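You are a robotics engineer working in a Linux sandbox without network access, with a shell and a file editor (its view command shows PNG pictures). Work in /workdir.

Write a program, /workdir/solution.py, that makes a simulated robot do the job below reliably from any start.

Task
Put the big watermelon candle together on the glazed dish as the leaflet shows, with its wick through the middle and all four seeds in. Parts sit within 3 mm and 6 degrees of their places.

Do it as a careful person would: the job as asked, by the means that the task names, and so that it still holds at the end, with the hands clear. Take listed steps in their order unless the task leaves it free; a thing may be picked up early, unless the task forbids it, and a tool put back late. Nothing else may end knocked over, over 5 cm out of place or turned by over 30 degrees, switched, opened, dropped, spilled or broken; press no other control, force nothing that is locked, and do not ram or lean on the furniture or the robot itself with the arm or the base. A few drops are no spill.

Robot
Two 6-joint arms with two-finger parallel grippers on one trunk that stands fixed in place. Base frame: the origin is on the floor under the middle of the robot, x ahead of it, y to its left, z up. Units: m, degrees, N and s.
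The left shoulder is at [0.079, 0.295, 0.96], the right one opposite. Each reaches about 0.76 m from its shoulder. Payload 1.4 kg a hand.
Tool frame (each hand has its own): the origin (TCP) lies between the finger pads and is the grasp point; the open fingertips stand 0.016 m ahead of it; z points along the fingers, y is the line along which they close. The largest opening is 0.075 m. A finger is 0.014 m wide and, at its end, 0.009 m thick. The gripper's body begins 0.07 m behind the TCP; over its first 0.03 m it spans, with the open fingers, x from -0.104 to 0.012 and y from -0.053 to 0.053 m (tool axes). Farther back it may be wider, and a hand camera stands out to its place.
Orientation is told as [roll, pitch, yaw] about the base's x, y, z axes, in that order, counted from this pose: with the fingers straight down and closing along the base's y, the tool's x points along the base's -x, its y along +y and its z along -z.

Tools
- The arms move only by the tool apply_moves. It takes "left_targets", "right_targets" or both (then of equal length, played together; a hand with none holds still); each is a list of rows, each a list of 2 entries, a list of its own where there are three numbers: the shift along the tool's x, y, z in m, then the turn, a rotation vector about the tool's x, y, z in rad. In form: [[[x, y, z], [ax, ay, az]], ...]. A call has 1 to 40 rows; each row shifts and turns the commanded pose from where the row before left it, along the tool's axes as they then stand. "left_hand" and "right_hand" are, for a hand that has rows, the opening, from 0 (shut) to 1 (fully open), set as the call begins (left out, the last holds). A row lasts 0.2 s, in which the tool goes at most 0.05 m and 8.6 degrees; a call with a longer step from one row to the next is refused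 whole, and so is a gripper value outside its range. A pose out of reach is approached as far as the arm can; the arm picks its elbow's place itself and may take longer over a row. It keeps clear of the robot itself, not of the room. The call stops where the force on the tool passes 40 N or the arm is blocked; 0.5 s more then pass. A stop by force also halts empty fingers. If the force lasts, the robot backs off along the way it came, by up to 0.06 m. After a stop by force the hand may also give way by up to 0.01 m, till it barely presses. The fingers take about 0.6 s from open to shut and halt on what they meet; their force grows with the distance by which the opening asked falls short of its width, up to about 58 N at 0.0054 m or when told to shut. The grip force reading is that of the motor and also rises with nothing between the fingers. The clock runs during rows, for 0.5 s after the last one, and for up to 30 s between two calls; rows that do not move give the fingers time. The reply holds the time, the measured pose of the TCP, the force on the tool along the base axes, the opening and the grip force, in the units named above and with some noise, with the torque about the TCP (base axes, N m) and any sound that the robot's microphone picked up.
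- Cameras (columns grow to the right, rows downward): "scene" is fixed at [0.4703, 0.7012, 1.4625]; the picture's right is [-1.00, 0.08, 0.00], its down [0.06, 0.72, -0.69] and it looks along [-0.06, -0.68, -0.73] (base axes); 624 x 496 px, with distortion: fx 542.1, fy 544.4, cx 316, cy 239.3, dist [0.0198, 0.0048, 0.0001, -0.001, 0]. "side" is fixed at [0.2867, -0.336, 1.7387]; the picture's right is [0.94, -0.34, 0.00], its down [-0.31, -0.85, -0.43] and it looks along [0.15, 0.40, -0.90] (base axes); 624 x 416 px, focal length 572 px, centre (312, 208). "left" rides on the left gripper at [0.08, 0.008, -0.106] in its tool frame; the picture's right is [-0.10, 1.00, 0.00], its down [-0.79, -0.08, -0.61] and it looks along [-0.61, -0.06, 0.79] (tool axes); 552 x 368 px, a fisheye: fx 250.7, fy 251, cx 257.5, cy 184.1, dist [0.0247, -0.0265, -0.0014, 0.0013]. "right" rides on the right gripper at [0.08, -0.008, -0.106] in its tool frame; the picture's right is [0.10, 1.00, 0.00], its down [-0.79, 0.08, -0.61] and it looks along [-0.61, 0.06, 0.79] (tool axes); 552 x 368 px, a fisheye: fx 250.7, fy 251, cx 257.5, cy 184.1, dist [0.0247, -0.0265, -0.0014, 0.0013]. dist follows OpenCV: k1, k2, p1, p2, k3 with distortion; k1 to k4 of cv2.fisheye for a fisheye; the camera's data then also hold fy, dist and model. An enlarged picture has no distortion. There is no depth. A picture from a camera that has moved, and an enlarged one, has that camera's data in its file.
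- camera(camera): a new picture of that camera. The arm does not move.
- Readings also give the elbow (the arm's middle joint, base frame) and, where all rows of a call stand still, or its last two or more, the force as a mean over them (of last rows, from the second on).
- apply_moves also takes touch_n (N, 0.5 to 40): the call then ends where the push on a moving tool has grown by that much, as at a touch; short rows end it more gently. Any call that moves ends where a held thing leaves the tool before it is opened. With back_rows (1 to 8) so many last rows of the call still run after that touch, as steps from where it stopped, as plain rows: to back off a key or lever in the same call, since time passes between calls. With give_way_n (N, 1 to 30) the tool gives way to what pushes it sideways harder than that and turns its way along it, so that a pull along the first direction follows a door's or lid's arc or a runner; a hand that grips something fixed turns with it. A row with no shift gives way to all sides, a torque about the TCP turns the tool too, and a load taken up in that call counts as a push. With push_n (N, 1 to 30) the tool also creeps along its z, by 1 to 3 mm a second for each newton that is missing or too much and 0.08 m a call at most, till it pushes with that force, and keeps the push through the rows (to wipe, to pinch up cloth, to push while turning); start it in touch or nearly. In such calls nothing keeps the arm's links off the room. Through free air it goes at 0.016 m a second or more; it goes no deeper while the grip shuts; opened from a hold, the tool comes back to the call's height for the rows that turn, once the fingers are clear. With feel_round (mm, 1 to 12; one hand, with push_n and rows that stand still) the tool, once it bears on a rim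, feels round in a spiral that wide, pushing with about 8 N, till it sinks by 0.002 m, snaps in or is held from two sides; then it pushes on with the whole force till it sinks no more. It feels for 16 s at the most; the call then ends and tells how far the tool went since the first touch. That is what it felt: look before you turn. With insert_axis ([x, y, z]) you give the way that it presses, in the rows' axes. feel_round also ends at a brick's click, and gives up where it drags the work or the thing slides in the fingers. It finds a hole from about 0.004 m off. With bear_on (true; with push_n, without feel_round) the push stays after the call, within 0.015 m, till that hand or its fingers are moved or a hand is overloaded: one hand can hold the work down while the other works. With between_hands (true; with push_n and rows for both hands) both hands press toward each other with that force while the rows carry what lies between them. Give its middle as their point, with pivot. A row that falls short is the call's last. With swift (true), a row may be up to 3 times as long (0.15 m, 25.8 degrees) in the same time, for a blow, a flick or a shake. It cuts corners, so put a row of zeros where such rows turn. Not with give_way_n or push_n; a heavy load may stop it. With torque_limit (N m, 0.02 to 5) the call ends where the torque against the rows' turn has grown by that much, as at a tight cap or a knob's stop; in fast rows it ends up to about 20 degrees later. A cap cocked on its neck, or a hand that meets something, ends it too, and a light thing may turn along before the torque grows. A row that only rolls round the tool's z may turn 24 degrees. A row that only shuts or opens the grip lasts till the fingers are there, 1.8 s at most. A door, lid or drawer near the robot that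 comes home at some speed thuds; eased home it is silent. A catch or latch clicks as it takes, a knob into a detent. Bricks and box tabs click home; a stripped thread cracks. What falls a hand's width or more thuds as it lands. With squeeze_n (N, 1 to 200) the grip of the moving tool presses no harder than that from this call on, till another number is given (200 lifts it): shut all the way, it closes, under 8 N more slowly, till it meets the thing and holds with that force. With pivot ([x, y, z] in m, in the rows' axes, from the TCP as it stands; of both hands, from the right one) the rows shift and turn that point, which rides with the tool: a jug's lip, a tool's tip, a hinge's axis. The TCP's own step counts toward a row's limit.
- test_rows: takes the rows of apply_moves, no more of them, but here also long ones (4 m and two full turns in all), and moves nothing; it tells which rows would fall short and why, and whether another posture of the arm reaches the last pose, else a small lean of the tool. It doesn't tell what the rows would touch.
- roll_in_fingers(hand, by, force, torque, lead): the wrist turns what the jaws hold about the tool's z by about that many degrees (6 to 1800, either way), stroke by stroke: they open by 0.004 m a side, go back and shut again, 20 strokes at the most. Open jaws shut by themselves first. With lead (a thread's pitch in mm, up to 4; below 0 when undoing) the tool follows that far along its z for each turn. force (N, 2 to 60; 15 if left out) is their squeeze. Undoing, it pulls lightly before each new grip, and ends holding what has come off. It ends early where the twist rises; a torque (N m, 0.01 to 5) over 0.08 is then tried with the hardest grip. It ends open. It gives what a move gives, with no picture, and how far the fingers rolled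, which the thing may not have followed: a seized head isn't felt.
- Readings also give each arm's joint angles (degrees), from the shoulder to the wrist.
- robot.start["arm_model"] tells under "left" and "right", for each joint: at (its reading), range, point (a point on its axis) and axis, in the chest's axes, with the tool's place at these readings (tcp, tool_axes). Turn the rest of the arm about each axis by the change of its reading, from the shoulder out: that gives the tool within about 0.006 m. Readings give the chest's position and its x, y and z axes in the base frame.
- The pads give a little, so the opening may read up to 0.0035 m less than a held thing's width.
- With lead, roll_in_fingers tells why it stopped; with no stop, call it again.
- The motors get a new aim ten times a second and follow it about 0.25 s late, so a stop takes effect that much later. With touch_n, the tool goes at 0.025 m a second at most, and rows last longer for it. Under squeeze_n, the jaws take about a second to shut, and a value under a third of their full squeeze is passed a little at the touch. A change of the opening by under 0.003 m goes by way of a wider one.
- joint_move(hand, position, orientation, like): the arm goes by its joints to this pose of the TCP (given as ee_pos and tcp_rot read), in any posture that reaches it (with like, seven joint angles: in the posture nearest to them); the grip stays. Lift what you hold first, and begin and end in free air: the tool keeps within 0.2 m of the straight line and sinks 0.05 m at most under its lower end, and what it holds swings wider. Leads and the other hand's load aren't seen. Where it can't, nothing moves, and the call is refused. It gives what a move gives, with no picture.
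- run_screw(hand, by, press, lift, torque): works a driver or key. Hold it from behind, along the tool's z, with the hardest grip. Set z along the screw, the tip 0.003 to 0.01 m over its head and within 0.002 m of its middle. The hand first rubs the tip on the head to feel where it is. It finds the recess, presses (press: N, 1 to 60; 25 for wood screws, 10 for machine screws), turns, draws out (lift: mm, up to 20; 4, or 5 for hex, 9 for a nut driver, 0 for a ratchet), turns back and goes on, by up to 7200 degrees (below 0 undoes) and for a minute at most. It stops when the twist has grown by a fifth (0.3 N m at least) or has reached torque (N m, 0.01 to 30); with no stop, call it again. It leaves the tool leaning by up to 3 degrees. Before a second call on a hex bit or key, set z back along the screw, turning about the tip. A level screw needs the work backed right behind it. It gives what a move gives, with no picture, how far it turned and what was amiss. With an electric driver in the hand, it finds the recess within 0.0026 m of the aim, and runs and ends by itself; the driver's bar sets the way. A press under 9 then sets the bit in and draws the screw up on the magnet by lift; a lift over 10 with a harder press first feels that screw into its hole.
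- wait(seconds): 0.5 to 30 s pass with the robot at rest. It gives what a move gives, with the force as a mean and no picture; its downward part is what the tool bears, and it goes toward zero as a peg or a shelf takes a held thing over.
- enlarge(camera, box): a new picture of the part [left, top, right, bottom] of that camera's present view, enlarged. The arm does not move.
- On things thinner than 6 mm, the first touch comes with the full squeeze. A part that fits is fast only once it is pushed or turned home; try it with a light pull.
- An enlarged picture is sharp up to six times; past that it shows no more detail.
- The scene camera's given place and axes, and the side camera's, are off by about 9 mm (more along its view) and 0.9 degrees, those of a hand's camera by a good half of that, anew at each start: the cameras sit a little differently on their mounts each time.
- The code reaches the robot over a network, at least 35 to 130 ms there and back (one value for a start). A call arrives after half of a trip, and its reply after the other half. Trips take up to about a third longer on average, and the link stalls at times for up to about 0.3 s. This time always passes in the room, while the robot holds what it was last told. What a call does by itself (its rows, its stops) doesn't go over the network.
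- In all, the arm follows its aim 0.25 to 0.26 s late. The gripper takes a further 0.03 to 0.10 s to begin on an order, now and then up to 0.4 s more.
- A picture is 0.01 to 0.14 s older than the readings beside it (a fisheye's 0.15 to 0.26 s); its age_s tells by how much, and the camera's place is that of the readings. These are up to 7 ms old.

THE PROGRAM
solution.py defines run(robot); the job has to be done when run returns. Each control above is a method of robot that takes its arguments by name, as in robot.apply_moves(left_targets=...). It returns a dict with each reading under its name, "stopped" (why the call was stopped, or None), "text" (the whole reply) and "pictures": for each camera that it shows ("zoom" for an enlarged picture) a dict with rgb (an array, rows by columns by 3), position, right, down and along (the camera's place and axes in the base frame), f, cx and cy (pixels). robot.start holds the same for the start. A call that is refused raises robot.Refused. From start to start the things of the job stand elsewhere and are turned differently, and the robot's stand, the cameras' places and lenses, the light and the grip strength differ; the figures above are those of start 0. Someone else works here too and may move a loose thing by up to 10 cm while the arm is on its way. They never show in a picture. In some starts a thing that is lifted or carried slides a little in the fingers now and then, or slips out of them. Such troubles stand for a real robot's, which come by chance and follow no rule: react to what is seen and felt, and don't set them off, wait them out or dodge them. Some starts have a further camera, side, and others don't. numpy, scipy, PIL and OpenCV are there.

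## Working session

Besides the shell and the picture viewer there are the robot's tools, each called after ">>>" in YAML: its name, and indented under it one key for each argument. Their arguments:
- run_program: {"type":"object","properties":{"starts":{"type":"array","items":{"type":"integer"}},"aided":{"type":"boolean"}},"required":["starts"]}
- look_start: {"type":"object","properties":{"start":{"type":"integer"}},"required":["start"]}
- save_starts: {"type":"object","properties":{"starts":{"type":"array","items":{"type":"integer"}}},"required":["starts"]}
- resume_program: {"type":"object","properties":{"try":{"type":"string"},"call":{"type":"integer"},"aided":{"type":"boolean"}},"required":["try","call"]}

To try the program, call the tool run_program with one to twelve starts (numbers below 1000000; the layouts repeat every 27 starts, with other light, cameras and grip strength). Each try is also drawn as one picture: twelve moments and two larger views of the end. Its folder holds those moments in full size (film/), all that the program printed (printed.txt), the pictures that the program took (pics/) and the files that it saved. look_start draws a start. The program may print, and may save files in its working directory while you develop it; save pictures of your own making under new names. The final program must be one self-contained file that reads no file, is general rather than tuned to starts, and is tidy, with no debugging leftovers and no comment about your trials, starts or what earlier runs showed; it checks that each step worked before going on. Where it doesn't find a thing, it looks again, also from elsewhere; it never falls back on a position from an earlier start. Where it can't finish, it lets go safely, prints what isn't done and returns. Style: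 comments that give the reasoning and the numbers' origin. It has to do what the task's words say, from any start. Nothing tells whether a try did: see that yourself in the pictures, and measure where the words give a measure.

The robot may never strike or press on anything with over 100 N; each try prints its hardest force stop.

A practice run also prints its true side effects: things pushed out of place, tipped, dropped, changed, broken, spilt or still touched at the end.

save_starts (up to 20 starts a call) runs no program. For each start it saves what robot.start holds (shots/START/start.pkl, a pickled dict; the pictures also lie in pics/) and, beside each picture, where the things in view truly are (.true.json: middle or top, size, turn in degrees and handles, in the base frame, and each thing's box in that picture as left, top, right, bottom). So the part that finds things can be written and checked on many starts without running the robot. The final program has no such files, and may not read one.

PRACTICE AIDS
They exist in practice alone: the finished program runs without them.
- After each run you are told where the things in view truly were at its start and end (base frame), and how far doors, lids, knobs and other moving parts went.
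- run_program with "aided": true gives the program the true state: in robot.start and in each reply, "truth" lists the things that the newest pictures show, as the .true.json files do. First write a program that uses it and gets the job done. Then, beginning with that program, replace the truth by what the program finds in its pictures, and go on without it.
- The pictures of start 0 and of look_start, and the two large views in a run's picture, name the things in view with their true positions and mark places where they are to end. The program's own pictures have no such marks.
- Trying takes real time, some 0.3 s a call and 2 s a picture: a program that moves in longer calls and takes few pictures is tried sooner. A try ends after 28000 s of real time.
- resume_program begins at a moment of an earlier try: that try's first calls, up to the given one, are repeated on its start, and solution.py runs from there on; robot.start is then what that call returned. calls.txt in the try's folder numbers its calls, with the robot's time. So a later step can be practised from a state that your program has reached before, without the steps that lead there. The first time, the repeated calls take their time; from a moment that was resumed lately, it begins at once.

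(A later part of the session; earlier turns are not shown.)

```bash
cd /workdir; cat src/c_shapes.py src/d_arm.py
```

```text
# ---------------------------------------------------------------------------------------------
# Shapes. Sizes were measured on enlarged pictures; tables are in millimetres.
# ---------------------------------------------------------------------------------------------

TABLE_TOP, BOARD_TOP = 0.730, 0.739
# The following are counted from the middle of the board's top; the board is square to the robot.
BOARD_HALF = np.array([0.155, 0.350])
DISH_ON_BOARD = np.array([-0.050, 0.0, 0.0])
RACK_SOLID = box((-0.066, -0.034), (-0.307, -0.127), (0.0, 0.005))
RACK_HOLES = box((-0.050,), (-0.150, -0.195, -0.240, -0.285), (0.0,))  # tips toward the robot
TABLE_NEAR, TABLE_RIGHT, TABLE_LEFT = -0.183, -0.610, 0.415  # a wall stands at the right end
LEAFLET_FOOT, LEAFLET_HALF, LEAFLET_SLOPE = 0.195, 0.28, 60 * DEG  # the half includes its play
LEAFLET_LIP = 0.010  # its face would meet the table so far in front of where the wood is seen to end

# One finger's outline as the hand's camera sees it (tool axes, y from the pad outward): down its
# back to the tip, across the tip, and up the front edge of the pad.
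FINGER_LINE = np.array([[5.9, 19.9, -40.1], [6.0, 8.2, -12.5], [5.8, 7.6, -9.9], [5.7, 3.0, 15.8],
                        [6.2, 1.9, 16.0], [5.3, 0, 16.1], [-6.2, 0, 15.9], [-29.7, 0, -15.2]]) * MM
# Cuts through a finger from the tip up: z, its front and back x, and its thickness.
FINGER_CUTS = np.array([[16.1, -6.2, 6.1, 3.0], [-11, -26.5, 6.1, 7.8], [-35, -54, 6.3, 18.4],
                        [-52, -102, 6.4, 26], [-66, -102, 6.5, 32]]) * MM
# What a finger touches things with is bulkier: a stack of blocks, as felt on a table's edge.
# For each, the z of its end, its front x and its thickness.
FINGER_BLOCKS = np.array([[16, -7, 9], [4, -32, 11], [-14, -54, 19], [-35, -62, 26], [-48, -102, 32]]) * MM
FINGER_TIP, TIP_HALF_WIDTH = 16 * MM, 7 * MM
TIPS = (0, 0, FINGER_TIP)
GRIPPER_BODY = box((-0.104, 0.012), (-0.053, 0.053), (-0.100, -0.070))


def lowest_tip(tool):
    return carry(tool, box((-TIP_HALF_WIDTH, TIP_HALF_WIDTH), (0,), (FINGER_TIP,)))[:, 2].min()


def finger_edges(eye):
    """The edges of the fully open fingers."""
    edges = []
    for side in (1, -1):
        line = (FINGER_LINE + [0, MAX_OPENING / 2, 0]) * [1, side, 1]
        inside = np.array([0.006, side * MAX_OPENING / 2, -0.02])
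        edges.append(Edge(line[:6], inside - [0, side * 2 * MM, 0], "dark", 0.7 * MM, False))
        edges.append(Edge(line[5:], inside + [0, side * 10 * MM, 0], "dark", 1.5 * MM, False))
    return edges


def gripper_solids(opening):
    """Convex pieces of the gripper that stand in the camera's view."""
    cuts = [box((front, back), (opening / 2, opening / 2 + thick), (z,))
            for z, front, back, thick in FINGER_CUTS]
    return [GRIPPER_BODY] + [np.vstack(cuts[i:i + 2]) * [1, side, 1]
                             for i in range(len(cuts) - 1) for side in (1, -1)]


def finger_balls():
    """Balls along the ends of a finger's blocks: x, y from the pad, z and the radius.

    On the two blocks that come close to things they are mere points, to keep the corners.
    """
    balls = []
    for (end, front, thickness), radius in zip(FINGER_BLOCKS, np.array([0, 0, 4, 6, 8]) * MM):
        first, last = front + radius, TIP_HALF_WIDTH - radius
        balls += [(x, y, end - radius, radius) for y in (radius, thickness - radius)
                  for x in np.linspace(first, last, 2 + int((last - first) / (7.5 * MM + 2 * radius)))]
    return np.array(balls)


FINGER_BALLS = finger_balls()
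# The gripper's body, its camera and the wrist.
HAND_BALLS = np.array([(x, y, -86, 25) for x in (-88, -60, -32, -4) for y in (-38, 0, 38)] + [
    (87, 0, -118, 28), (40, 0, -115, 25), (-44, 0, -130, 48), (-44, 0, -185, 55)]) * MM


def gripper_balls(opening):
    """The middles and radii of balls that cover the hand."""
    finger = FINGER_BALLS + [0, opening / 2, 0, 0]
    balls = np.vstack([finger, finger * [1, -1, 1, 1], HAND_BALLS])
    return balls[:, :3], balls[:, 3]


def lathe(profile):
    return np.vstack([circle(radius * MM, height * MM) for height, radius in profile])


def ring(radius, height, material, spacing=2.5 * MM):
    return Edge(circle(radius * MM, height * MM), [0, 0, height * MM], material, spacing)


class Shape:
    """A part's form in its own frame, whose origin is the middle of its underside.

    The fingertips reach 'depth' under its top: a little less than it will stand out of the
    candle, so that they stay clear when it goes in. 'seat' is the height of its underside in
    the part that it goes on.
    """

    is_round = True
    lean = 0.0
    fallen = ()               # the attitudes in which it can lie on its side
    notches = range(-20, 21)  # the pitches to its axis at which it can be held, in PITCH_STEPs

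    def __init__(self, name, material, solid, depth=0.0, seat=0.0):
        self.name, self.material, self.solid = name, material, solid
        self.depth, self.seat = depth * MM, seat * MM
        self.height, self.radius = solid[:, 2].max(), length(solid[:, :2]).max()
        self.middle = np.array([0, 0, self.height / 2])

    def edges(self, eye):
        return [outline(self.solid, eye, self.material, self.radius / 14)]

    def grips(self, closing):
        """Where fingers that close along this way across the axis hold it, and how wide it is."""
        return [(np.zeros(3), 2 * self.radius)]

    def lying_tilt(self, pose):
        """The tilt at which it is laid down after it was found fallen at the pose."""
        return tilt_of(pose)


class Shell(Shape):
    """A bowl too wide for the gripper, so it is held by the rim.

    Where the wall slopes inside, the bowl droops till that side lies nearly flat on the pad. So
    the fingers lean as much from the start.
    """

    notches = range(8)  # beyond these, the inner finger's step or its back would meet the rim

    def __init__(self, name, material, profile, hollow, lean, depth, seat):
        super().__init__(name, material, lathe(profile), depth, seat)
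        self.hollow = hollow * MM  # the inner radius where the fingertip bears on the wall
        self.lean = lean * DEG

    def grips(self, closing):
        return [(side * closing * (self.radius + self.hollow) / 2, self.radius - self.hollow)
                for side in (1, -1)]


class Pith(Shell):
    fallen = (spin("y", 72.6 * DEG),)  # on its cone

    def edges(self, eye):
        """Its flank is nearly as grey as the board, so the edges of its rim are used as well."""
        if eye[2] < self.height + 0.01:
            return super().edges(eye)
        near_rim = ring(35.5, 48, "pale")
        near_rim.only(np.sum(near_rim.outward * unit(eye - near_rim.points), 1) > 0.2)
        return super().edges(eye) + [near_rim, ring(30.7, 48, "pale").around_hollow()]


def mirrored(half, height):
    """A closed outline from the corners on its +y side."""
    half = np.array([(x, y, height) for x, y in half])
    return np.vstack([half, half[::-1] * [1, -1, 1]]) * MM


class Heart(Shape):
    POCKET = mirrored([(9.7, 1.6), (19.7, 5.4), (23.8, 5.4), (27.0, 2.2)], 53.5)
    POCKET_RADIUS = 18.35 * MM
    fallen = (spin("y", 74.7 * DEG),)  # on its cone

    def pocket_edges(self):
        return [Edge(self.POCKET, self.POCKET.mean(0), "lit red", 1.5 * MM).around_hollow()
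                .moved(spin("z", k * math.pi / 2)) for k in range(4)]


class Wick(Shape):
    STICK, DISC = 1.25 * MM, 9 * MM  # radii

    def edges(self, eye):
        stick = outline(lathe([(8, 1.25), (68, 1.25)]), eye, "pale", 2 * MM)
        return [ring(8.8, 0.6, "pale", 1.2 * MM), stick.only(stick.points[:, 2] > 0.012)]

    def grips(self, closing):
        return [(np.zeros(3), 2 * self.STICK)]

    def lying_tilt(self, pose):
        return math.pi / 2 + math.asin((self.DISC - self.STICK) / self.height)


class Seed(Shape):
    """A drop-shaped prism; x points to its tip, and it has two parallel flats behind its middle."""

    is_round = False
    FLATS = np.array([-2.8 * MM, 0, 0])
    # On a long flank, a flat, a bevel or its end, by the bearings of these faces.
    fallen = tuple(spin("y", 90 * DEG) @ spin("z", -face * DEG) for face in (69.4, 90, 135, 180))

    def edges(self, eye):
        """Seen from its tip, the glossy flanks mirror the ground: only its cap and tip are dark."""
        view = unit(eye - self.middle)
        pieces = [self.solid]
        if view[0] > 0.2 and 0.36 * view[0] + 0.93 * abs(view[1]) < 0.33:  # along a flank's normal
            pieces = [self.solid[self.solid[:, 2] > 14 * MM], self.solid[self.solid[:, 0] > 6 * MM]]
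        return [outline(points, eye, "dark", 0.5 * MM) for points in pieces]

    def grips(self, closing):
        across = self.solid @ closing
        middle = self.FLATS if abs(closing[1]) > 0.95 else closing * (across.max() + across.min()) / 2
        return [(middle, np.ptp(across))]


SEED_FLANK = np.array([(7.0, 0.56), (-1.6, 3.95), (-5.05, 3.95), (-7.3, 1.6)])
SEED_FACE = 0.78 * SEED_FLANK  # inside the chamfer

DISH = Shape("dish", "teal", lathe([(1, 60), (19.5, 78), (21, 75)]))
RIND = Shell("rind", "green", [(0, 28.2), (4, 31.5), (8, 35.4), (13, 38.4), (18, 40.7), (24, 43),
                               (30, 44), (36, 45), (43, 45), (44, 44)], 35.8, 12, 7, 9.5)
PITH = Pith("pith", "pale", [(0, 25.3), (35.7, 36.5), (47, 36.5), (48, 35.7)], 30.4, 0, 8, 7.0)
WICK = Wick("wick", "pale", lathe([(0, 9), (0.6, 9), (68, 1.25)]), 14, 6.0)
HEART = Heart("heart", "red", lathe([(0, 19.2), (34, 28.5), (52.6, 28.5), (53.5, 27.7)]), 9.5, 6.5)
SEED = Seed("seed", "dark", np.vstack([mirrored(SEED_FACE, 0), mirrored(SEED_FLANK, 1.4),
                                       mirrored(SEED_FLANK, 14.6), mirrored(SEED_FACE, 16)]), 9.5, 47.0)


def leaflet_edges(eye):
    """Where the table's wood ends at the leaflet's foot."""
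    return [Edge([[0, -0.15, 0], [0, 0.15, 0]], [-1.0, 0, 0], "wood", 5 * MM, False)]


def board_edges(eye):
    """The landmarks for the calibration: the board's rim and the rack on it."""
    edges = []
    half = BOARD_HALF - 0.5 * MM  # the top edge is eased
    for axis, side in itertools.product((0, 1), (1, -1)):
        ends = np.zeros((2, 3))
        ends[:, axis] = side * half[axis]
        ends[:, 1 - axis] = np.array([1, -1]) * (half[1 - axis] - 0.02)  # short of the corners
        edges.append(Edge(ends, np.zeros(3), "grey", 7 * MM, False))
    return edges + [outline(RACK_SOLID, eye, "wood", 8 * MM)]
# ---------------------------------------------------------------------------------------------
# An arm: its true pose from its readings, and moves that make up for its joints' friction
# ---------------------------------------------------------------------------------------------

class Calibration:
    """Learns from pictures of the board how an arm's true pose differs from the one read.

    The unknowns are the six joints' zeros, the shoulder's pose, the tool's pose on the wrist,
    and how much each joint sags as it turns. USUAL and SPREAD are their means and standard
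    deviations on this kind of robot.
    """

    UNITS = np.array([DEG] * 6 + ([MM] * 3 + [DEG] * 3) * 2 + [0.01] * 6)
    USUAL = UNITS * [0, 0, 0.5, 0, 0, 0, 0, 0, -7.6, 0, -0.95, 0, -1.1, 0, -4.5, 0, -0.15, 0,
                     -0.12, 0, -0.68, -0.77, -1.06, 0]
    SPREAD = UNITS * [1, 1, 1, 2.8, 2.8, 3.2, 18, 18, 6, 0.4, 0.5, 0.2, 0.8, 0.8, 0.6, 0.15, 0.15,
                      0.2, 0.2, 0.3, 0.3, 0.3, 0.3, 0.2]
    USUAL_JOINTS = np.array([0, 0.6, 1.3, 1.0, 0, 0])  # the sag is counted from here
    LEFT_OVER = np.array([0.45 * MM] * 3 + [0.08 * DEG] * 3)  # what the unknowns don't explain

    def __init__(self, hand, mount):
        self.hand, self.mount = hand, mount
        self.sights = []
        self.errors, self.covariance = self.USUAL, np.diag(self.SPREAD ** 2)
        self.terms = self._terms(self.errors)

    def _terms(self, errors):
        root = shift(*arm_root(self.hand))
        return (errors[:6] - errors[18:] * self.USUAL_JOINTS, 1 + errors[18:],
                root @ offset(errors[6:12]) @ inverse(root), offset(errors[12:18]))

    def tool(self, q, errors=None):
        zeros, gains, shoulder, wrist = self.terms if errors is None else self._terms(errors)
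        return shoulder @ tool_at(self.hand, q * gains + zeros) @ wrist

    def joints(self, tool):
        zeros, gains, shoulder, wrist = self.terms
        q = joints_for(self.hand, inverse(shoulder) @ tool @ inverse(wrist))
        return None if q is None else (q - zeros) / gains

    def _linear(self, q):
        """How the camera's pose goes with the unknowns, and its covariance beyond them."""
        slopes = jacobian(lambda errors: self.tool(q, errors) @ self.mount, self.errors)
        lever = np.eye(6)
        lever[:3, 3:] = np.cross(np.eye(3), self.tool(q)[:3, :3] @ self.mount[:3, 3]).T
        return slopes, lever @ np.diag(self.LEFT_OVER ** 2) @ lever.T

    def doubt(self, q):
        """The covariance of the camera's pose at these readings."""
        slopes, noise = self._linear(q)
        return slopes @ self.covariance @ slopes.T + noise

    def add(self, q, camera, information):
        """Takes in that the camera was seen to be at this pose; odd sights come to count less."""
        self.sights.append((q, camera, information))
        linear = [self._linear(sight[0]) for sight in self.sights]
        for round_no in range(3):
            weight = np.diag(self.SPREAD ** -2)
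            pull = weight @ (self.USUAL - self.errors)
            for (q, camera, information), (slopes, noise) in zip(self.sights, linear):
                miss = gap(self.tool(q) @ self.mount, camera)
                trust = information @ np.linalg.inv(np.eye(6) + noise @ information)
                if round_no:
                    trust = trust / (1 + miss @ trust @ miss / 30)
                weight = weight + slopes.T @ trust @ slopes
                pull = pull + slopes.T @ trust @ miss
            self.covariance = np.linalg.inv(weight)
            self.errors = self.errors + self.covariance @ pull
            self.terms = self._terms(self.errors)


def within(across, height, turn, way=UP):
    """A tolerance, as the matrix that measures a miss in it; the height is counted along the way."""
    slant = np.eye(6)
    slant[:2, 2] = -way[:2] / way[2]
    return slant / spread_of(across, height, turn)[:, None]


class Arm:
    # A joint moves only while its command leads it by so much, upward or downward (friction
    # over stiffness), and then comes to rest with this scatter.
    LEADS = np.array([[0.55, 1.55, 0.9, 1.15, 1.05, 0.85],
                      [-0.55, -2.05, -1.2, -1.3, -1.1, -0.85]]) * DEG
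    # The shoulder's grow with its load: by so much for each metre that the hand is past 0.4 m.
    SHOULDER_LEADS = np.array([2.6, -4.3]) * DEG
    SCATTER = np.array([0.1, 0.14, 0.15, 0.18, 0.1, 0.1]) * DEG
    RUN_UP = 0.7 * DEG  # over less than this, a joint either sticks or jumps too far
    BACKLASH = np.array([0.03, 0.0, 0.0, 0.07, 0.06, 0.04]) * DEG  # to either side
    JOINT_SETS = [list(joints) for count in range(1, 7)
                  for joints in itertools.combinations(range(6), count)]

    def __init__(self, robot, hand):
        self.robot, self.hand = robot, hand
        self.aim = self._read_tool(robot.start)  # the commanded pose, from which rows go on
        self.q = self._read_joints(robot.start)  # the motors' angles
        self.links = self.q                      # the same less the backlash
        self.leads = self.LEADS.copy()
        self.opening = robot.start[hand + "_gripper_width"]
        self.angles = robot.start[hand + "_joint angles"]
        self.lens = robot.start["pictures"][hand]
        self.calibration = Calibration(hand, inverse(self.aim) @ camera_pose(self.lens))
        self.grey = np.full(3, 135.0)  # the board's colour in this camera
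        self.held, self.in_hand = None, None  # the part held, and its pose in the tool's frame
        self.empty_below = 0.0                # the opening that tells that the part is gone
        self.mishaps = []                     # where the tool was when steps failed

    def _read_tool(self, reply):
        pose = shift(*reply[self.hand + "_ee_pos"])
        pose[:3, :3] = Rotation.from_euler("xyz", reply[self.hand + "_tcp_rot"], True).as_matrix()
        return pose @ FINGERS_DOWN

    def _read_joints(self, reply):
        """The joints' readings, good to 0.035 degrees, refined by the tool's, good to 0.06 mm."""
        side, read = SIDE[self.hand], np.delete(reply[self.hand + "_joint angles"], 2)  # a dummy
        q = (read - [0, 0, 0, 0, 90, 0]) * [-side, 1, 1, 1, side, side] * DEG
        noise = spread_of(0.06, 0.06, 0.035)
        slopes = jacobian(lambda q: tool_at(self.hand, q), q) / noise[:, None]
        miss = gap(tool_at(self.hand, q), self._read_tool(reply)) / noise
        return q + np.linalg.solve(slopes.T @ slopes + np.eye(6) / noise[3] ** 2, slopes.T @ miss)

    @property
    def tool(self):
        return self.calibration.tool(self.links)

    @property
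    def camera(self):
        return self.tool @ self.calibration.mount

    # Moving

    def _call(self, rows, **options):
        try:
            reply = self.robot.apply_moves(**{self.hand + "_targets": rows}, **options)
        except self.robot.Refused as refusal:
            raise Trouble(f"a move of the {self.hand} arm was refused: {refusal}") from refusal
        self._take(reply)

    def _take(self, reply):
        self.angles = reply[self.hand + "_joint angles"]
        self.q = self._read_joints(reply)
        self.links = np.clip(self.links, self.q - self.BACKLASH, self.q + self.BACKLASH)
        self.opening = reply[self.hand + "_gripper_width"]
        stopped = reply["stopped"] or "out of reach" in reply["text"] and "out of reach"
        if stopped:
            self.aim = self._read_tool(reply)  # after a stop, rows go on from near the tool
        if self.held and (self.opening < self.empty_below or "left the tool" in reply["text"]):
            part = self.drop()
            raise Trouble(f"the {part.shape.name} slipped out of the fingers")
        if stopped:
            raise Trouble(f"the {self.hand} arm was stopped: {stopped}")

    def drop(self):
        """Notes that the part has left the fingers and is somewhere below."""
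        part, self.held = self.held, None
        part.pose, part.lost = self.tool @ self.in_hand, True
        return part

    def _command(self, commands):
        """Sends joint commands as rows, within the limits of a row and of a call."""
        poses = [self.aim]
        for q in commands:
            last, pose = poses[-1], tool_at(self.hand, q)
            step = gap(last, pose)
            count = 1 + int(max(length(step[:3]) / 0.048, length(step[3:]) / (8.3 * DEG)))
            poses += [nudged(last, step * k / count) for k in range(1, count + 1)]
        for first in range(1, len(poses), 40):
            rows = []
            for pose in poses[first:first + 40]:
                # Rounded here as the robot would, so that both keep the same aim.
                step = np.round(gap(np.eye(4), inverse(self.aim) @ pose), 4)
                self.aim = self.aim @ offset(step)
                rows.append([step[:3].tolist(), step[3:].tolist()])
            self._call(rows)

    def _lead(self, q, way):
        """How far the command has to be ahead at q for the joints to turn that way, or to rest."""
        leads = self.leads.copy()
        hand = carry(tool_at(self.hand, q), [-0.03, 0, -0.12]) - arm_root(self.hand)
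        leads[:, 1] += self.SHOULDER_LEADS * (length(hand[:2]) - 0.4)
        return leads.mean(0) + way * (leads[0] - leads[1]) / 2

    def _leg(self, start, end, shares):
        """Commands from start to end that lead every joint the way that it turns."""
        way = np.sign(end - start) * (np.abs(end - start) > 1e-5)
        return [q + self._lead(q, way) for q in start + np.outer([0, *shares, 1], end - start)]

    def _land(self, commands, start, end, learning):
        """Lets the arm catch up and takes the lead off. The miss tells what the leads now are."""
        self._command(commands + [commands[-1], end + self._lead(end, 0)])
        for joint in np.flatnonzero(np.abs(end - start) > 0.9 * self.RUN_UP):
            miss = np.clip(end[joint] - self.q[joint], -0.6 * DEG, 0.6 * DEG)
            shares = np.roll([1, 0.4], int(end[joint] < start[joint]))  # less for the other way
            self.leads[:, joint] += learning[joint] * miss * shares
        self.leads = np.clip(self.leads, self.LEADS - 1 * DEG, self.LEADS + 1 * DEG)

    def take_aim(self):
        """Sets the command anew, as the aim kept here drifts from the robot's over many rows."""
        pose = tool_at(self.hand, self.q)
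        angles = Rotation.from_matrix((pose @ FINGERS_DOWN)[:3, :3]).as_euler("xyz", True)
        order = {"ee_pos": pose[:3, 3].round(4).tolist(), "tcp_rot": angles.round(1).tolist()}
        try:
            reply = self.robot.joint_move(hand=self.hand, position=order["ee_pos"],
                                          orientation=order["tcp_rot"], like=self.angles)
        except self.robot.Refused:
            return
        self.aim = self._read_tool({f"{self.hand}_{name}": value for name, value in order.items()})
        self._take(reply)

    def glide(self, end):
        """A move by the joints at some 0.13 m or 28 degrees a second, eased at both ends."""
        start = self.q
        step = gap(tool_at(self.hand, start), tool_at(self.hand, end))
        count = 3 + int(max(length(step[:3]) / 0.026, np.abs(end - start).max() / (5.5 * DEG),
                            length(step[3:]) / (5.5 * DEG)))
        speeds = np.minimum(1.0, np.minimum(0.4 * np.arange(1, count + 1),
                                            0.15 * 2.5 ** np.arange(count)[::-1]))
        self._land(self._leg(start, end, np.cumsum(speeds) / speeds.sum()), start, end, np.full(6, 0.15))
        if self.miss(self.calibration.tool(end), TIPS, within(25, 25, 5)) > 1:  # ten times the usual
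            raise Trouble(f"the {self.hand} arm does not follow its command")

    def joints(self, goal):
        q = self.calibration.joints(goal)
        if q is None or (q < JOINT_LOW).any() or (q > JOINT_HIGH).any():
            raise Trouble(f"the {self.hand} arm does not reach")
        return q

    def miss(self, goal, point, tolerance):
        """How far a point of the tool, and its turn, are off the goal, in tolerances."""
        return length(tolerance @ gap(self.tool @ shift(*point), goal @ shift(*point)))

    def step(self, goal, point, tolerance, free=True):
        """A short, straight move with the joints that promise the least miss.

        Each joint that moves adds its scatter, so those with little to mend are left at rest.
        In free air, a joint with only a little to do first goes back for a run-up.
        """
        wanted = self.joints(goal) - self.links
        slopes = jacobian(lambda q: self.calibration.tool(q) @ shift(*point), self.links + wanted)
        lifts, slopes = slopes[2], tolerance @ slopes
        scatter = (self.SCATTER * length(slopes.T)) ** 2
        best, turns = math.inf, None
        for joints in self.JOINT_SETS:
            these = np.linalg.lstsq(slopes[:, joints], slopes @ wanted, rcond=None)[0]
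            left = np.sum((slopes[:, joints] @ these - slopes @ wanted) ** 2) + scatter[joints].sum()
            if left < best:
                best, turns = left, np.zeros(6)
                turns[joints] = these
        short = (turns != 0) & (np.abs(turns) < self.RUN_UP) & free
        # A run-up that changes the height starts from above.
        way = np.where(short & (np.abs(lifts) > 0.12), -np.sign(lifts), np.sign(turns))
        end = np.where(turns != 0, self.links + turns + way * self.BACKLASH, self.q)
        start = np.where(short, end - way * self.RUN_UP, self.q)
        commands = self._leg(self.q, start, [1]) if short.any() else []
        if short.any():
            self.links = np.where(short, start, self.links)
        # Joints land best when they slow down to under a degree a second.
        left, farthest = [0.0], max(np.abs(end - start).max(), 1e-6)
        while left[0] < farthest:
            left.insert(0, left[0] + np.clip(0.35 * left[0], 0.16 * DEG, 1.5 * DEG))
        commands += self._leg(start, end, 1 - np.array(left[1:]) / farthest)
        # On the way down among things, the shoulder's miss may come from a touch.
        self._land(commands, start, end, 0.35 * np.array([1, free or turns[1] < 0, 1, 1, 1, 1]))

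    def settle(self, goal, point, tolerance, tries=7):
        """Steps toward the goal till the miss is within the tolerance, eased with each try."""
        leads, borne = self.leads.copy(), 0
        for done in range(tries):
            if self.miss(goal, point, tolerance) < 1 + 0.7 * done / tries:
                return
            before = self.tool[2, 3]
            self.step(goal, point, tolerance)
            borne += self.tool[2, 3] > max(before - 1 * MM, goal[2, 3] + 4 * MM)
            if borne == 2:
                break
        self.leads = leads  # if something is in the way, the misses tell nothing of the leads
        if borne == 2 or self.miss(goal, point, tolerance) > 2.5:
            raise Trouble(f"the {self.hand} arm does not come to its aim")

    def rise(self, height):
        """Straight up from among things, so without run-ups."""
        self.step(raised(self.tool, height), TIPS, within(0.7, 4, 2), free=False)

    def sink(self, angle):
        """Turns the shoulder alone. Where the hand is borne, a degree presses with some 3 N."""
        start, end = self.q, self.q + angle * SHOULDER
        shares = np.linspace(0, 1, 2 + int(angle / (0.16 * DEG)))[1:-1]
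        self._land(self._leg(start, end, shares), start, end, np.zeros(6))

    def sink_till_borne(self, angle, times):
        for _ in range(times):
            shoulder = self.q[1]
            self.sink(angle)
            if self.q[1] - shoulder < 0.36 * angle:
                return

    def open_to(self, width, squeeze=200.0):
        still = [[0.0] * 3, [0.0] * 3]
        self._call([still] * 3, squeeze_n=squeeze,
                   **{self.hand + "_hand": min(1.0, width / MAX_OPENING)})

    # Seeing

    def _picture(self, data, masked=True):
        solids = gripper_solids(self.opening) if masked else []
        return Picture(data, self.camera, self.grey).without(
            [carry(self.tool, solid) for solid in solids], 0.6 * MM)

    def look(self):
        return self._picture(self.robot.camera(camera=self.hand)["pictures"][self.hand])

    def zoom(self, points, margin, masked=True):
        """An enlarged picture of a square of the view that takes in the points."""
        view = Picture(self.lens, self.camera, self.grey)
        pixels = np.clip(view.pixels(points), 0, view.size)
        low, high = pixels.min(0), pixels.max(0)
        side = (high - low).max() + 2 * margin * view.scale_at(np.mean(points, 0))
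        side = int(np.clip(side, 92, 360))  # at 92 pixels it is enlarged the full six times
        corner = np.clip((low + high - side) / 2, 0, view.size - side).astype(int)
        reply = self.robot.enlarge(camera=self.hand, box=corner.tolist() + (corner + side).tolist())
        return self._picture(reply["pictures"]["zoom"], masked)
```

```bash
cd /workdir; cat src/e_room.py src/f_planner.py
```

```text
# ---------------------------------------------------------------------------------------------
# What stands where
# ---------------------------------------------------------------------------------------------

PARKING = {hand: shift(0.28, 0.38 * side, 1.0) @ tool_turn(0, 8 * DEG) for hand, side in SIDE.items()}


class Part:
    def __init__(self, shape, pose):
        self.shape, self.pose = shape, pose
        self.base = None      # the part that it sits on, once it is in the candle
        self.checked = False  # whether the pose has been measured, not only spotted
        self.lost = False     # whether it is no longer at the pose
        self.pockets_known = False

    @property
    def solid(self):
        return carry(self.pose, self.shape.solid)

    @property
    def middle(self):
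        return carry(self.pose, self.shape.middle)

    @property
    def top(self):
        return self.solid[:, 2].max()

    def is_in(self, other):
        return self.base is not None and (self.base is other or self.base.is_in(other))

    def is_under(self, other):
        """Whether the other part's middle is within this one's girth."""
        return length(other.middle[:2] - self.middle[:2]) < self.shape.radius

    def posts(self):
        """Upright cylinders that cover it: x, y, radius and top."""
        shape = self.shape
        radius = 2 * MM if shape is WICK else shape.radius
        if self.lost:  # anywhere within the 10 cm by which it may have been moved
            return [(*self.middle[:2], radius + 0.1, BOARD_TOP + max(shape.height, 2 * radius))]
        if is_upright(self.pose):
            return [(*carry(self.pose, [0, 0, shape.height])[:2], radius, self.top)]
        axis = carry(self.pose, np.linspace([0, 0, 0], [0, 0, shape.height], 7))
        return [(x, y, radius, min(z + radius, self.top)) for x, y, z in axis]


def is_upright(pose):
    """A part across the board's edge leans by some degrees; one that has fallen, by far more."""
    return tilt_of(pose) < 15 * DEG


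def beyond(sideways, upward):
    """The distance to a block, from those to its side and its top; below zero inside."""
    return (np.hypot(np.maximum(sideways, 0), np.maximum(upward, 0))
            + np.minimum(np.maximum(sideways, upward), 0))


class Room:
    def __init__(self, board):
        self.board = board                            # the middle of the board's top
        self.leaflet = shift(*board + [LEAFLET_FOOT, 0, TABLE_TOP - BOARD_TOP])  # its foot's line
        self.dish = Part(DISH, shift(*board + DISH_ON_BOARD))
        self.parts = [self.dish]

    def level_at(self, points):
        """The height of the board or the table under the points."""
        on_board = (np.abs(points[..., :2] - self.board[:2]) < BOARD_HALF).all(-1)
        return np.where(on_board, BOARD_TOP, TABLE_TOP)

    def over_ground(self, tool):
        return lowest_tip(tool) - self.level_at(carry(tool, TIPS))

    def can_stand_at(self, point, play):
        """Whether the ground is at the point's height somewhere within the play round it."""
        near = point + box((-play, play), (-play, play), (0,))
        return (np.abs(self.level_at(near) - point[2]) < 4 * MM).any()

    def posts(self, but=None, lost=True):
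        return np.array([post for part in self.parts if part is not but and (lost or not part.lost)
                         for post in part.posts()])

    def round_about(self, part, *shapes):
        """The other parts of these shapes within whose girth this one is."""
        return [other for other in self.parts if other is not part and not other.lost
                and other.shape in shapes and other.is_under(part)]

    def move(self, part, pose):
        """Puts a part at a new pose on the map, along with what sits in it."""
        step = shift(*gap(part.pose, pose)[:2])
        for other in self.parts:
            if other.is_in(part) or part.shape is HEART and other.shape is WICK and other.base:
                other.pose = step @ other.pose
        part.pose = pose

    def off_rack(self, points):
        corners = RACK_SOLID[:, :2] + self.board[:2]
        return np.maximum(corners.min(0) - points[..., :2], points[..., :2] - corners.max(0)).max(-1)

    def board_before(self, point, eye):
        """The piece of the board that may hide a point beside it from the eye, if there is one."""
        point, eye = point[:2] - self.board[:2], eye[:2] - self.board[:2]
        if not ((np.abs(point) > BOARD_HALF) & (eye * np.sign(point) < BOARD_HALF)).any():
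            return []
        xs, ys = np.clip(point + [[-0.04], [0.04]], -BOARD_HALF, BOARD_HALF).T
        return [box(xs, ys, (0,)) + self.board]

    def bright_lines(self):
        """Solids round the furniture's edges that shine like a wick."""
        (x, y), thin = BOARD_HALF, np.array([-2.5, 2.5]) * MM
        rim = [box(side * x + thin, (low, low + y / 2), thin) for side in (1, -1)
               for low in np.arange(-2, 2) * y / 2]
        rim += [box((-x, x), side * y + thin, thin) for side in (1, -1)]
        foot = [box((-LEAFLET_LIP, 0.002), (low, low + 0.14), (0, 0.008)) for low in np.arange(-2, 2) * 0.14]
        return ([solid + self.board for solid in rim + [RACK_SOLID]]
                + [carry(self.leaflet, solid) for solid in foot])

    def clearance(self, points, posts):
        """Each point's distance to the furniture and the posts."""
        local, z = points - self.board, points[:, 2]
        x, y, up = carry(inverse(self.leaflet), points).T
        off_leaflet = np.maximum(up * math.cos(LEAFLET_SLOPE)
                                 - (x + LEAFLET_LIP) * math.sin(LEAFLET_SLOPE),
                                 np.abs(y) - LEAFLET_HALF)
        off_posts = beyond(length(points[:, None, :2] - posts[:, :2]) - posts[:, 2],
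                           z[:, None] - posts[:, 3])
        return np.minimum.reduce([
            beyond(np.maximum(TABLE_NEAR - local[:, 0], local[:, 1] - TABLE_LEFT), z - TABLE_TOP),
            beyond((np.abs(local[:, :2]) - BOARD_HALF).max(1), local[:, 2]),
            beyond(self.off_rack(points), local[:, 2] - RACK_SOLID[:, 2].max()), off_leaflet,
            local[:, 1] - TABLE_RIGHT, off_posts.min(1)])

    def free_places(self, part):
        """Well spread places on the board with room for the part and the fingers round it."""
        reach = part.shape.radius if is_upright(part.pose) else part.shape.height / 2 + 0.01
        limit = BOARD_HALF - reach - 0.012
        places = box(*(np.arange(-half, half, 0.012) for half in limit), (0,)) + self.board
        posts = self.posts(but=part)
        room = np.minimum((length(places[:, None, :2] - posts[:, :2]) - posts[:, 2]).min(1),
                          self.off_rack(places) + 0.01)
        places = places[room > reach + 0.024]
        far = [length(places[:, :2] - arm_root(hand)[:2]) for hand in SIDE]
        # Some that both arms reach, and some at each arm's best distance.
        chosen = []
        for cost, count in ((np.maximum(*far), 4), (abs(far[0] - 0.38), 2), (abs(far[1] - 0.38), 2)):
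            cost = cost + 0.1 * length(places - part.middle)
            for _ in range(count):
                apart = [i for i in np.argsort(cost)
                         if all(length(places[i] - other) > 0.05 for other in chosen)]
                chosen += [places[i] for i in apart[:1]]
        return chosen


# ---------------------------------------------------------------------------------------------
# Choosing holds and ways
# ---------------------------------------------------------------------------------------------

HEADINGS = np.arange(24) * 15 * DEG
PITCH_STEP, STEEPEST = 7.5 * DEG, 54 * DEG
FINGER_ROOM = 8 * MM  # between each open finger and the part
LET_GO = 4 * MM       # how far each finger opens to let go
# Nearer than this to the stand that carries the arms, or to what is on it, rows fall short.
STAND_FRONT, STAND_TOP, TRUNK_FRONT = 0.17, 0.875, 0.12
HOVER = 12 * MM       # how far the fingertips stay over a part while the camera checks it


def standing_at(place, turn, shape):
    """The pose with this attitude in which the shape rests with its middle over the place."""
    pose = turn.copy()
    pose[:3, 3] = place - carry(turn, shape.middle) + turn[:3, 3]
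    return raised(pose, place[2] - carry(pose, shape.solid)[:, 2].min())


def is_parked(arm):
    return length(gap(arm.tool, PARKING[arm.hand])[:3]) < 0.06


# A way to hold a part. The grip is the tool's pose in the part's frame; the style is the same for
# grips that differ only in their heading. Only an exact hold can take a part into the candle.
Hold = collections.namedtuple("Hold", "arm grip width opening style exact cost")


class Planner:
    """Weighs moves in the room as it stands, leaving out the part that is to be moved."""

    DETOUR = 5.0  # what putting a part down on the way costs, in the units of strain()

    def __init__(self, room, arms, part=None):
        self.room, self.arms, self.part = room, arms, part
        self.posts = room.posts(but=part)
        self.known = {}

    def clearance(self, arm, tool, opening, load=None):
        """The least distance of the gripper, and the points of its load, from anything."""
        middles, radii = gripper_balls(opening)
        if load is not None:
            middles, radii = np.vstack([middles, load]), np.append(radii, np.zeros(len(load)))
        points = carry(tool, middles)
        other = carry(PARKING["left" if arm.hand == "right" else "right"], [-0.02, 0, -0.1])
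        free = np.minimum(self.room.clearance(points, self.posts), length(points - other) - 0.15)
        q = arm.calibration.joints(tool) if tool[0, 3] < 0.4 else None
        if q is not None:  # the robot keeps clear of itself by the pose that it reads
            x, _, z = carry(tool_at(arm.hand, q), middles).T
            free = np.minimum.reduce([free, beyond(x - STAND_FRONT, z - STAND_TOP), x - TRUNK_FRONT])
        return (free - radii).min()

    @staticmethod
    def joint_strain(arm, tool):
        """Grows toward the joints' limits and a straight elbow, where leads find no room."""
        q = arm.calibration.joints(tool)
        if q is None:
            return math.inf
        margins = np.minimum(q - JOINT_LOW, JOINT_HIGH - q) / DEG - [0, 0, 12, 0, 0, 0]
        if margins.min() < 4:
            return math.inf
        return np.sum((np.maximum(0, [12, 12, 29, 12, 12, 12] - margins) / [6, 6, 9, 6, 6, 6]) ** 2)

    def strain(self, arm, tool, opening, rise):
        """The cost of coming down by the rise to this pose; 1 is a small drawback."""
        key = (arm.hand, round(opening, 3), round(rise, 2), (np.round(tool, 4) + 0.0).tobytes())
            cost = self.joint_strain(arm, tool)
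            if cost < math.inf:
                cost = max(cost, self.joint_strain(arm, raised(tool, rise + 0.005)))
            if cost < math.inf:
                # The pose itself may be tight by design; a little higher it should not be.
                tight, above = (self.clearance(arm, raised(tool, up), opening) for up in (0, 5 * MM))
                lean = math.acos(min(1.0, -tool[2, 2]))
                cost += ((max(0, 5 * MM - above) / (2 * MM)) ** 2 + (lean / (28 * DEG)) ** 2
                         if tight > -0.3 * MM else math.inf)
                # What has failed once is better tried in another way.
                cost += sum(3 * math.exp(-np.sum((gap(tool, other) / spread_of(50, 80, 20)) ** 2))
                            for other in arm.mishaps)
            self.known[key] = cost

    # Holds

    @staticmethod
    def grip(heading, pitch, point, tip_height, lean=0.0):
        """The tool's pose in a part's frame with the pads on the line up from the point."""
        tool = tool_turn(heading, pitch)
        # The fingertips lean toward the part's axis.
        tool = nudged(tool, np.append(np.zeros(3), lean * np.cross(UP, unit(point))))
        # The middle of the pad's area on the part moves to its back edge as the tool leans.
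        tool[:3, 3] = point - carry(tool, [3 * MM * math.sin(pitch), 0, 12.5 * MM])
        return raised(tool, tip_height - lowest_tip(tool))

    def _grips(self, shape, pose, only_exact):
        """Grips across the part's axis: the grip, its width, its style, and its cost (0 if exact)."""
        upright = is_upright(pose)
        if upright:
            headings = HEADINGS - (bearing(pose[:, 0]) if shape.is_round else 0)
            depths = [shape.depth]
            if shape is SEED and pose[2, 3] < BOARD_TOP - 4 * MM:
                depths.append(5 * MM)  # beside the board, it stands out over that by only 7 mm
        else:  # the fingers close along the one level line across the axis
            level = np.cross(UP, pose[:3, 2]) @ pose[:3, :3]
            headings = bearing(level) + np.array([-90, 90]) * DEG
            depths = [k * shape.depth for k in (1, 2, 3) if k * shape.depth < 0.65 * shape.height]
            depths += [7 * MM, 12 * MM] * (shape is SEED)
        for heading, depth in itertools.product(headings, depths):
            cost = 0.0 if upright and depth == shape.depth else 1.0
            if upright and shape is SEED and abs(math.sin(heading)) > 0.1:
                # Off its flats it can be held lengthwise; askew, it tends to shoot out.
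                cost = 1.0 if not 0.3 < abs(math.sin(heading)) < 0.99 else 8.0
            for notch in shape.notches if not (cost and only_exact) else ():
                turn = tool_turn(heading, notch * PITCH_STEP)
                if (pose @ turn)[2, 2] < -math.cos(STEEPEST):
                    for side, (point, width) in enumerate(shape.grips(turn[:3, 1])):
                        yield (self.grip(heading, notch * PITCH_STEP, point, shape.height - depth,
                                         shape.lean), width, (notch, side), cost)

    def _rough_grips(self, shape, pose):
        """Grips at the middle of a fallen part from any side, only to bring it nearer."""
        solid = carry(pose, shape.solid)
        for heading, notch in itertools.product(HEADINGS[::2], range(7)):
            closing = tool_turn(heading, 0)[:3, 1]
            across, middle = solid @ closing, carry(pose, shape.middle)
            if shape is not WICK and np.ptp(across) < MAX_OPENING - 12 * MM:
                middle += closing * ((across.max() + across.min()) / 2 - middle @ closing)
                tool = self.grip(heading, notch * PITCH_STEP, middle, middle[2] - 6 * MM)
                yield inverse(pose) @ tool, np.ptp(across), None, 3.0

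    def holds(self, shape, pose, only_exact=False, along=None):
        """The holds that can be taken of a shape at this pose, the best first.

        If a way is given, those are preferred whose fingers close along it.
        """
        grips = list(self._grips(shape, pose, only_exact))
        if not is_upright(pose):
            grips += self._rough_grips(shape, pose)
        top, holds = carry(pose, shape.solid)[:, 2].max(), []
        for grip, width, style, cost in grips:
            tool, exact = pose @ grip, cost == 0
            if shape is SEED and exact:  # at this pitch the camera sees best how it lies in the fingers
                cost += ((style[0] * PITCH_STEP - 5 * DEG) / (15 * DEG)) ** 2
            if along is not None:
                cost += 20 * (1 - (tool[:3, 1] @ along) ** 2)
            if not is_upright(pose):
                # Low things are taken with the fingertips on the ground. A lying seed always is,
                # as its tip is only a millimetre high.
                lift = 0.5 * MM - self.room.over_ground(tool)
                if lift > 8 * MM:
                    continue
                if lift > 0 or shape is SEED:
                    tool, cost = raised(tool, lift), cost + abs(lift) / (3 * MM)
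            for arm in self.arms:
                # What lies beside the board may leave the fingers less room.
                for room in (FINGER_ROOM, 4.5 * MM)[:1 + int(pose[2, 3] < BOARD_TOP - 2 * MM)]:
                    opening = min(MAX_OPENING, width + 2 * room)
                    strain = self.strain(arm, tool, opening, top + HOVER - lowest_tip(tool))
                    if strain < math.inf:
                        holds.append(Hold(arm, inverse(pose) @ tool, width, opening, style, exact,
                                          cost + strain + (room < FINGER_ROOM)))
        holds.sort(key=lambda hold: hold.cost)
        if shape.is_round and is_upright(pose):  # here the headings differ in little but their cost
            seen = collections.Counter()
            holds = [hold for hold in holds if not seen.update([(hold.arm, hold.style)])
                     and seen[hold.arm, hold.style] <= 2]
        return holds

    # Transfers

    def _best(self, holds, ends, rise, weight=1.0, limit=math.inf):
        """The cheapest (cost, hold, end) of the holds and the (pose, cost) ends."""
        best = (limit, None, None)
        for hold, (end, cost) in itertools.product(holds, ends):
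            cost += hold.cost
            if cost < best[0]:
                cost += weight * self.strain(hold.arm, end @ hold.grip, hold.width + 2 * LET_GO, rise)
                if cost < best[0]:
                    best = (cost, hold, end)
        return best

    def finish(self, pose, goals, rise):
        """Straight into the candle, where strain counts double as it needs the finest aim."""
        holds = self.holds(self.part.shape, pose, only_exact=True) if is_upright(pose) else []
        return self._best(holds, goals(pose), rise, 2.0)

    def _turned(self, place, attitude):
        return [standing_at(place, spin("z", turn) @ attitude, self.part.shape) for turn in HEADINGS]

    @staticmethod
    def _tilted(pose, tilt):
        """The pose's attitude, tipped in its own upright plane till it has the tilt."""
        axis = unit(np.cross(UP, pose[:3, 2]))
        return nudged(pose, np.append(np.zeros(3), axis * (tilt - tilt_of(pose))))

    def _standing(self, pose):
        """The attitude in which the part is stood up from this pose.

        So near the ground as a seed is, the hand has room to turn by only 82 degrees; the seed
        rights itself from 19.
        """
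        return self._tilted(pose, 8 * DEG if self.part.shape is SEED and not is_upright(pose) else 0)

    def _erect(self, pose, place):
        holds = [hold for hold in self.holds(self.part.shape, pose) if hold.style]
        return self._best(holds, [(end, 0) for end in self._turned(place, self._standing(pose))], HOVER)

    def transfer(self, goals, rise):
        """The next move of the part: the hold, the pose to take it to, and if that is a goal.

        goals(pose) lists the (pose, cost) ends in the candle for the part at that pose, which are
        come down to by the rise. A part that no single hold takes there, or only a poor one, is
        first put down where it can be taken better.
        """
        shape, pose = self.part.shape, self.part.pose
        cost, hold, end = self.finish(pose, goals, rise)
        if cost < self.DETOUR + 3:
            return hold, end, True
        holds, places, ends = self.holds(shape, pose), self.room.free_places(self.part), []
        for place in places:
            onward = None
            for stop in self._turned(place, self._standing(pose)):
                if onward is None or not shape.is_round:
                    onward = self.finish(stop, goals, rise)[0]
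                # Where the candle is not reached from there either, a further stop will follow.
                ends.append((stop, self.DETOUR + min(onward, 30 + 20 * length(place - self.room.board))))
        detour = self._best([each for each in holds if each.style], ends, HOVER, limit=cost)
        if detour[1] is None and hold is None and not is_upright(pose):
            # It can't be stood up from where it is: lay it down where and how it can be.
            lying = self._tilted(pose, shape.lying_tilt(pose))
            ends = [(stop, self._erect(stop, place)[0]) for place in places[::2]
                    for stop in self._turned(place, lying)[::2]]
            detour = self._best(holds, ends, HOVER)
        if detour[1] is not None:
            return detour[1], detour[2], False
        if hold is None:
            self.part.checked = False  # perhaps it lies otherwise than it seemed to
            raise Trouble(f"there is no way to take the {shape.name}")
        return hold, end, True

    def aside(self, arm):
        """Where the part in the arm's fingers is best put down, as it is or standing."""
        shape, pose = self.part.shape, arm.tool @ arm.in_hand
        hold = Hold(arm, inverse(arm.in_hand), arm.opening, arm.opening, None, False, 0.0)
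        attitudes = [(self._standing(pose), 0), (self._tilted(pose, shape.lying_tilt(pose)), 20)]
        ends = [(end, cost) for place in self.room.free_places(self.part)
                for attitude, cost in attitudes for end in self._turned(place, attitude)]
        end = self._best([hold], ends, HOVER)[2]
        if end is None:
            raise Trouble(f"there is no place to put the {shape.name} down")
        return end

    # Ways

    def viewpoints(self, point, distance, count, tried):
        """Arms and poses that look at a point from different sides, the easiest first.

        With the point on the tool's axis, the camera sees it clear of the fingers.
        """
        options = []
        leans = [(0, 0), (15, 0)] + list(itertools.product((30, 45, 60), (0, 90, -90)))
        for arm, heading, (pitch, roll) in itertools.product(self.arms, HEADINGS[::2], leans):
            tool = (shift(*point) @ tool_turn(heading, pitch * DEG) @ spin("z", roll * DEG)
                    @ shift(z=-distance))
            # A steep view sees behind things; a hand that has to lean gets it by rolling over.
            slant = math.acos(unit((tool @ arm.calibration.mount)[:3, 3] - point)[2])
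            cost = (self.strain(arm, tool, MAX_OPENING, 0) + (slant / (30 * DEG)) ** 2
                    + 4 * length(gap(arm.tool, tool) * [1, 1, 1, 0.1, 0.1, 0.1]))
            if cost < math.inf and self.clearance(arm, tool, MAX_OPENING) > 0.015:
                options.append((cost + is_parked(arm), arm, tool))
        eyes = [camera[:3, 3] for camera in tried]
        for _, arm, tool in sorted(options, key=lambda option: option[0]):
            eye = (tool @ arm.calibration.mount)[:3, 3]
            if len(eyes) < count + len(tried) and all(length(eye - other) > 0.1 for other in eyes):
                eyes.append(eye)
                yield arm, tool

    @staticmethod
    def _via(arm, tool, height, pull):
        """Joints for about this pose at a height, drawn toward the shoulder as far as is needed."""
        inward = unit((arm_root(arm.hand) - tool[:3, 3]) * [1, 1, 0])
        tool = raised(tool, max(0, height - tool[2, 3]))
        for more in np.arange(0, 0.2, 0.005):
            q = arm.calibration.joints(shift(*inward * (pull + more)) @ tool)
            if q is not None and q[2] > ELBOW_KINK + 25 * DEG:  # a straighter arm follows poorly
                return np.clip(q, JOINT_LOW + 4 * DEG, JOINT_HIGH - 4 * DEG)
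        return None

    def route(self, arm, goal, opening):
        """Joint angles to pass on the lowest way to the goal that keeps 2 cm from everything.

        Low, because a part that slips out of the fingers should not fall far.
        """
        load = None
        if arm.held:
            solid = arm.held.shape.solid
            load = carry(arm.in_hand, solid[::6 if len(solid) > 50 else 1])

        def room_along(start, end):
            shares = np.linspace(0, 1, 2 + int(np.abs(end - start).max() / (2 * DEG)))
            return min(self.clearance(arm, arm.calibration.tool(start + share * (end - start)),
                                      opening, load) for share in shares)

        def exits(q, height):
            """Where to rise to from an end of the way, coming hardly nearer to anything."""
            least = min(room_along(q, q), 0.01) - 4 * MM
            vias = [self._via(arm, arm.calibration.tool(q), height, pull) for pull in (0, 0.04, -0.04, 0.09)]
            return [via for via in vias if via is not None and room_along(via, via) > 0.02
                    and room_along(q, via) > least]

        start, end = arm.links, arm.joints(goal)
        if room_along(start, end) > (3 * MM if np.abs(end - start).max() < 3 * DEG else 0.025):
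            return [end]
        for height in np.arange(min(arm.tool[2, 3], goal[2, 3]) + 0.015, 1.06, 0.015):
            for vias in itertools.product(exits(start, height)[:2], exits(end, height)[:2]):
                if room_along(*vias) > 0.02:
                    return [q for q, near in zip(vias, (start, end))
                            if np.abs(q - near).max() > 0.5 * DEG] + [end]
        raise Trouble(f"there is no free way for the {arm.hand} arm")
```

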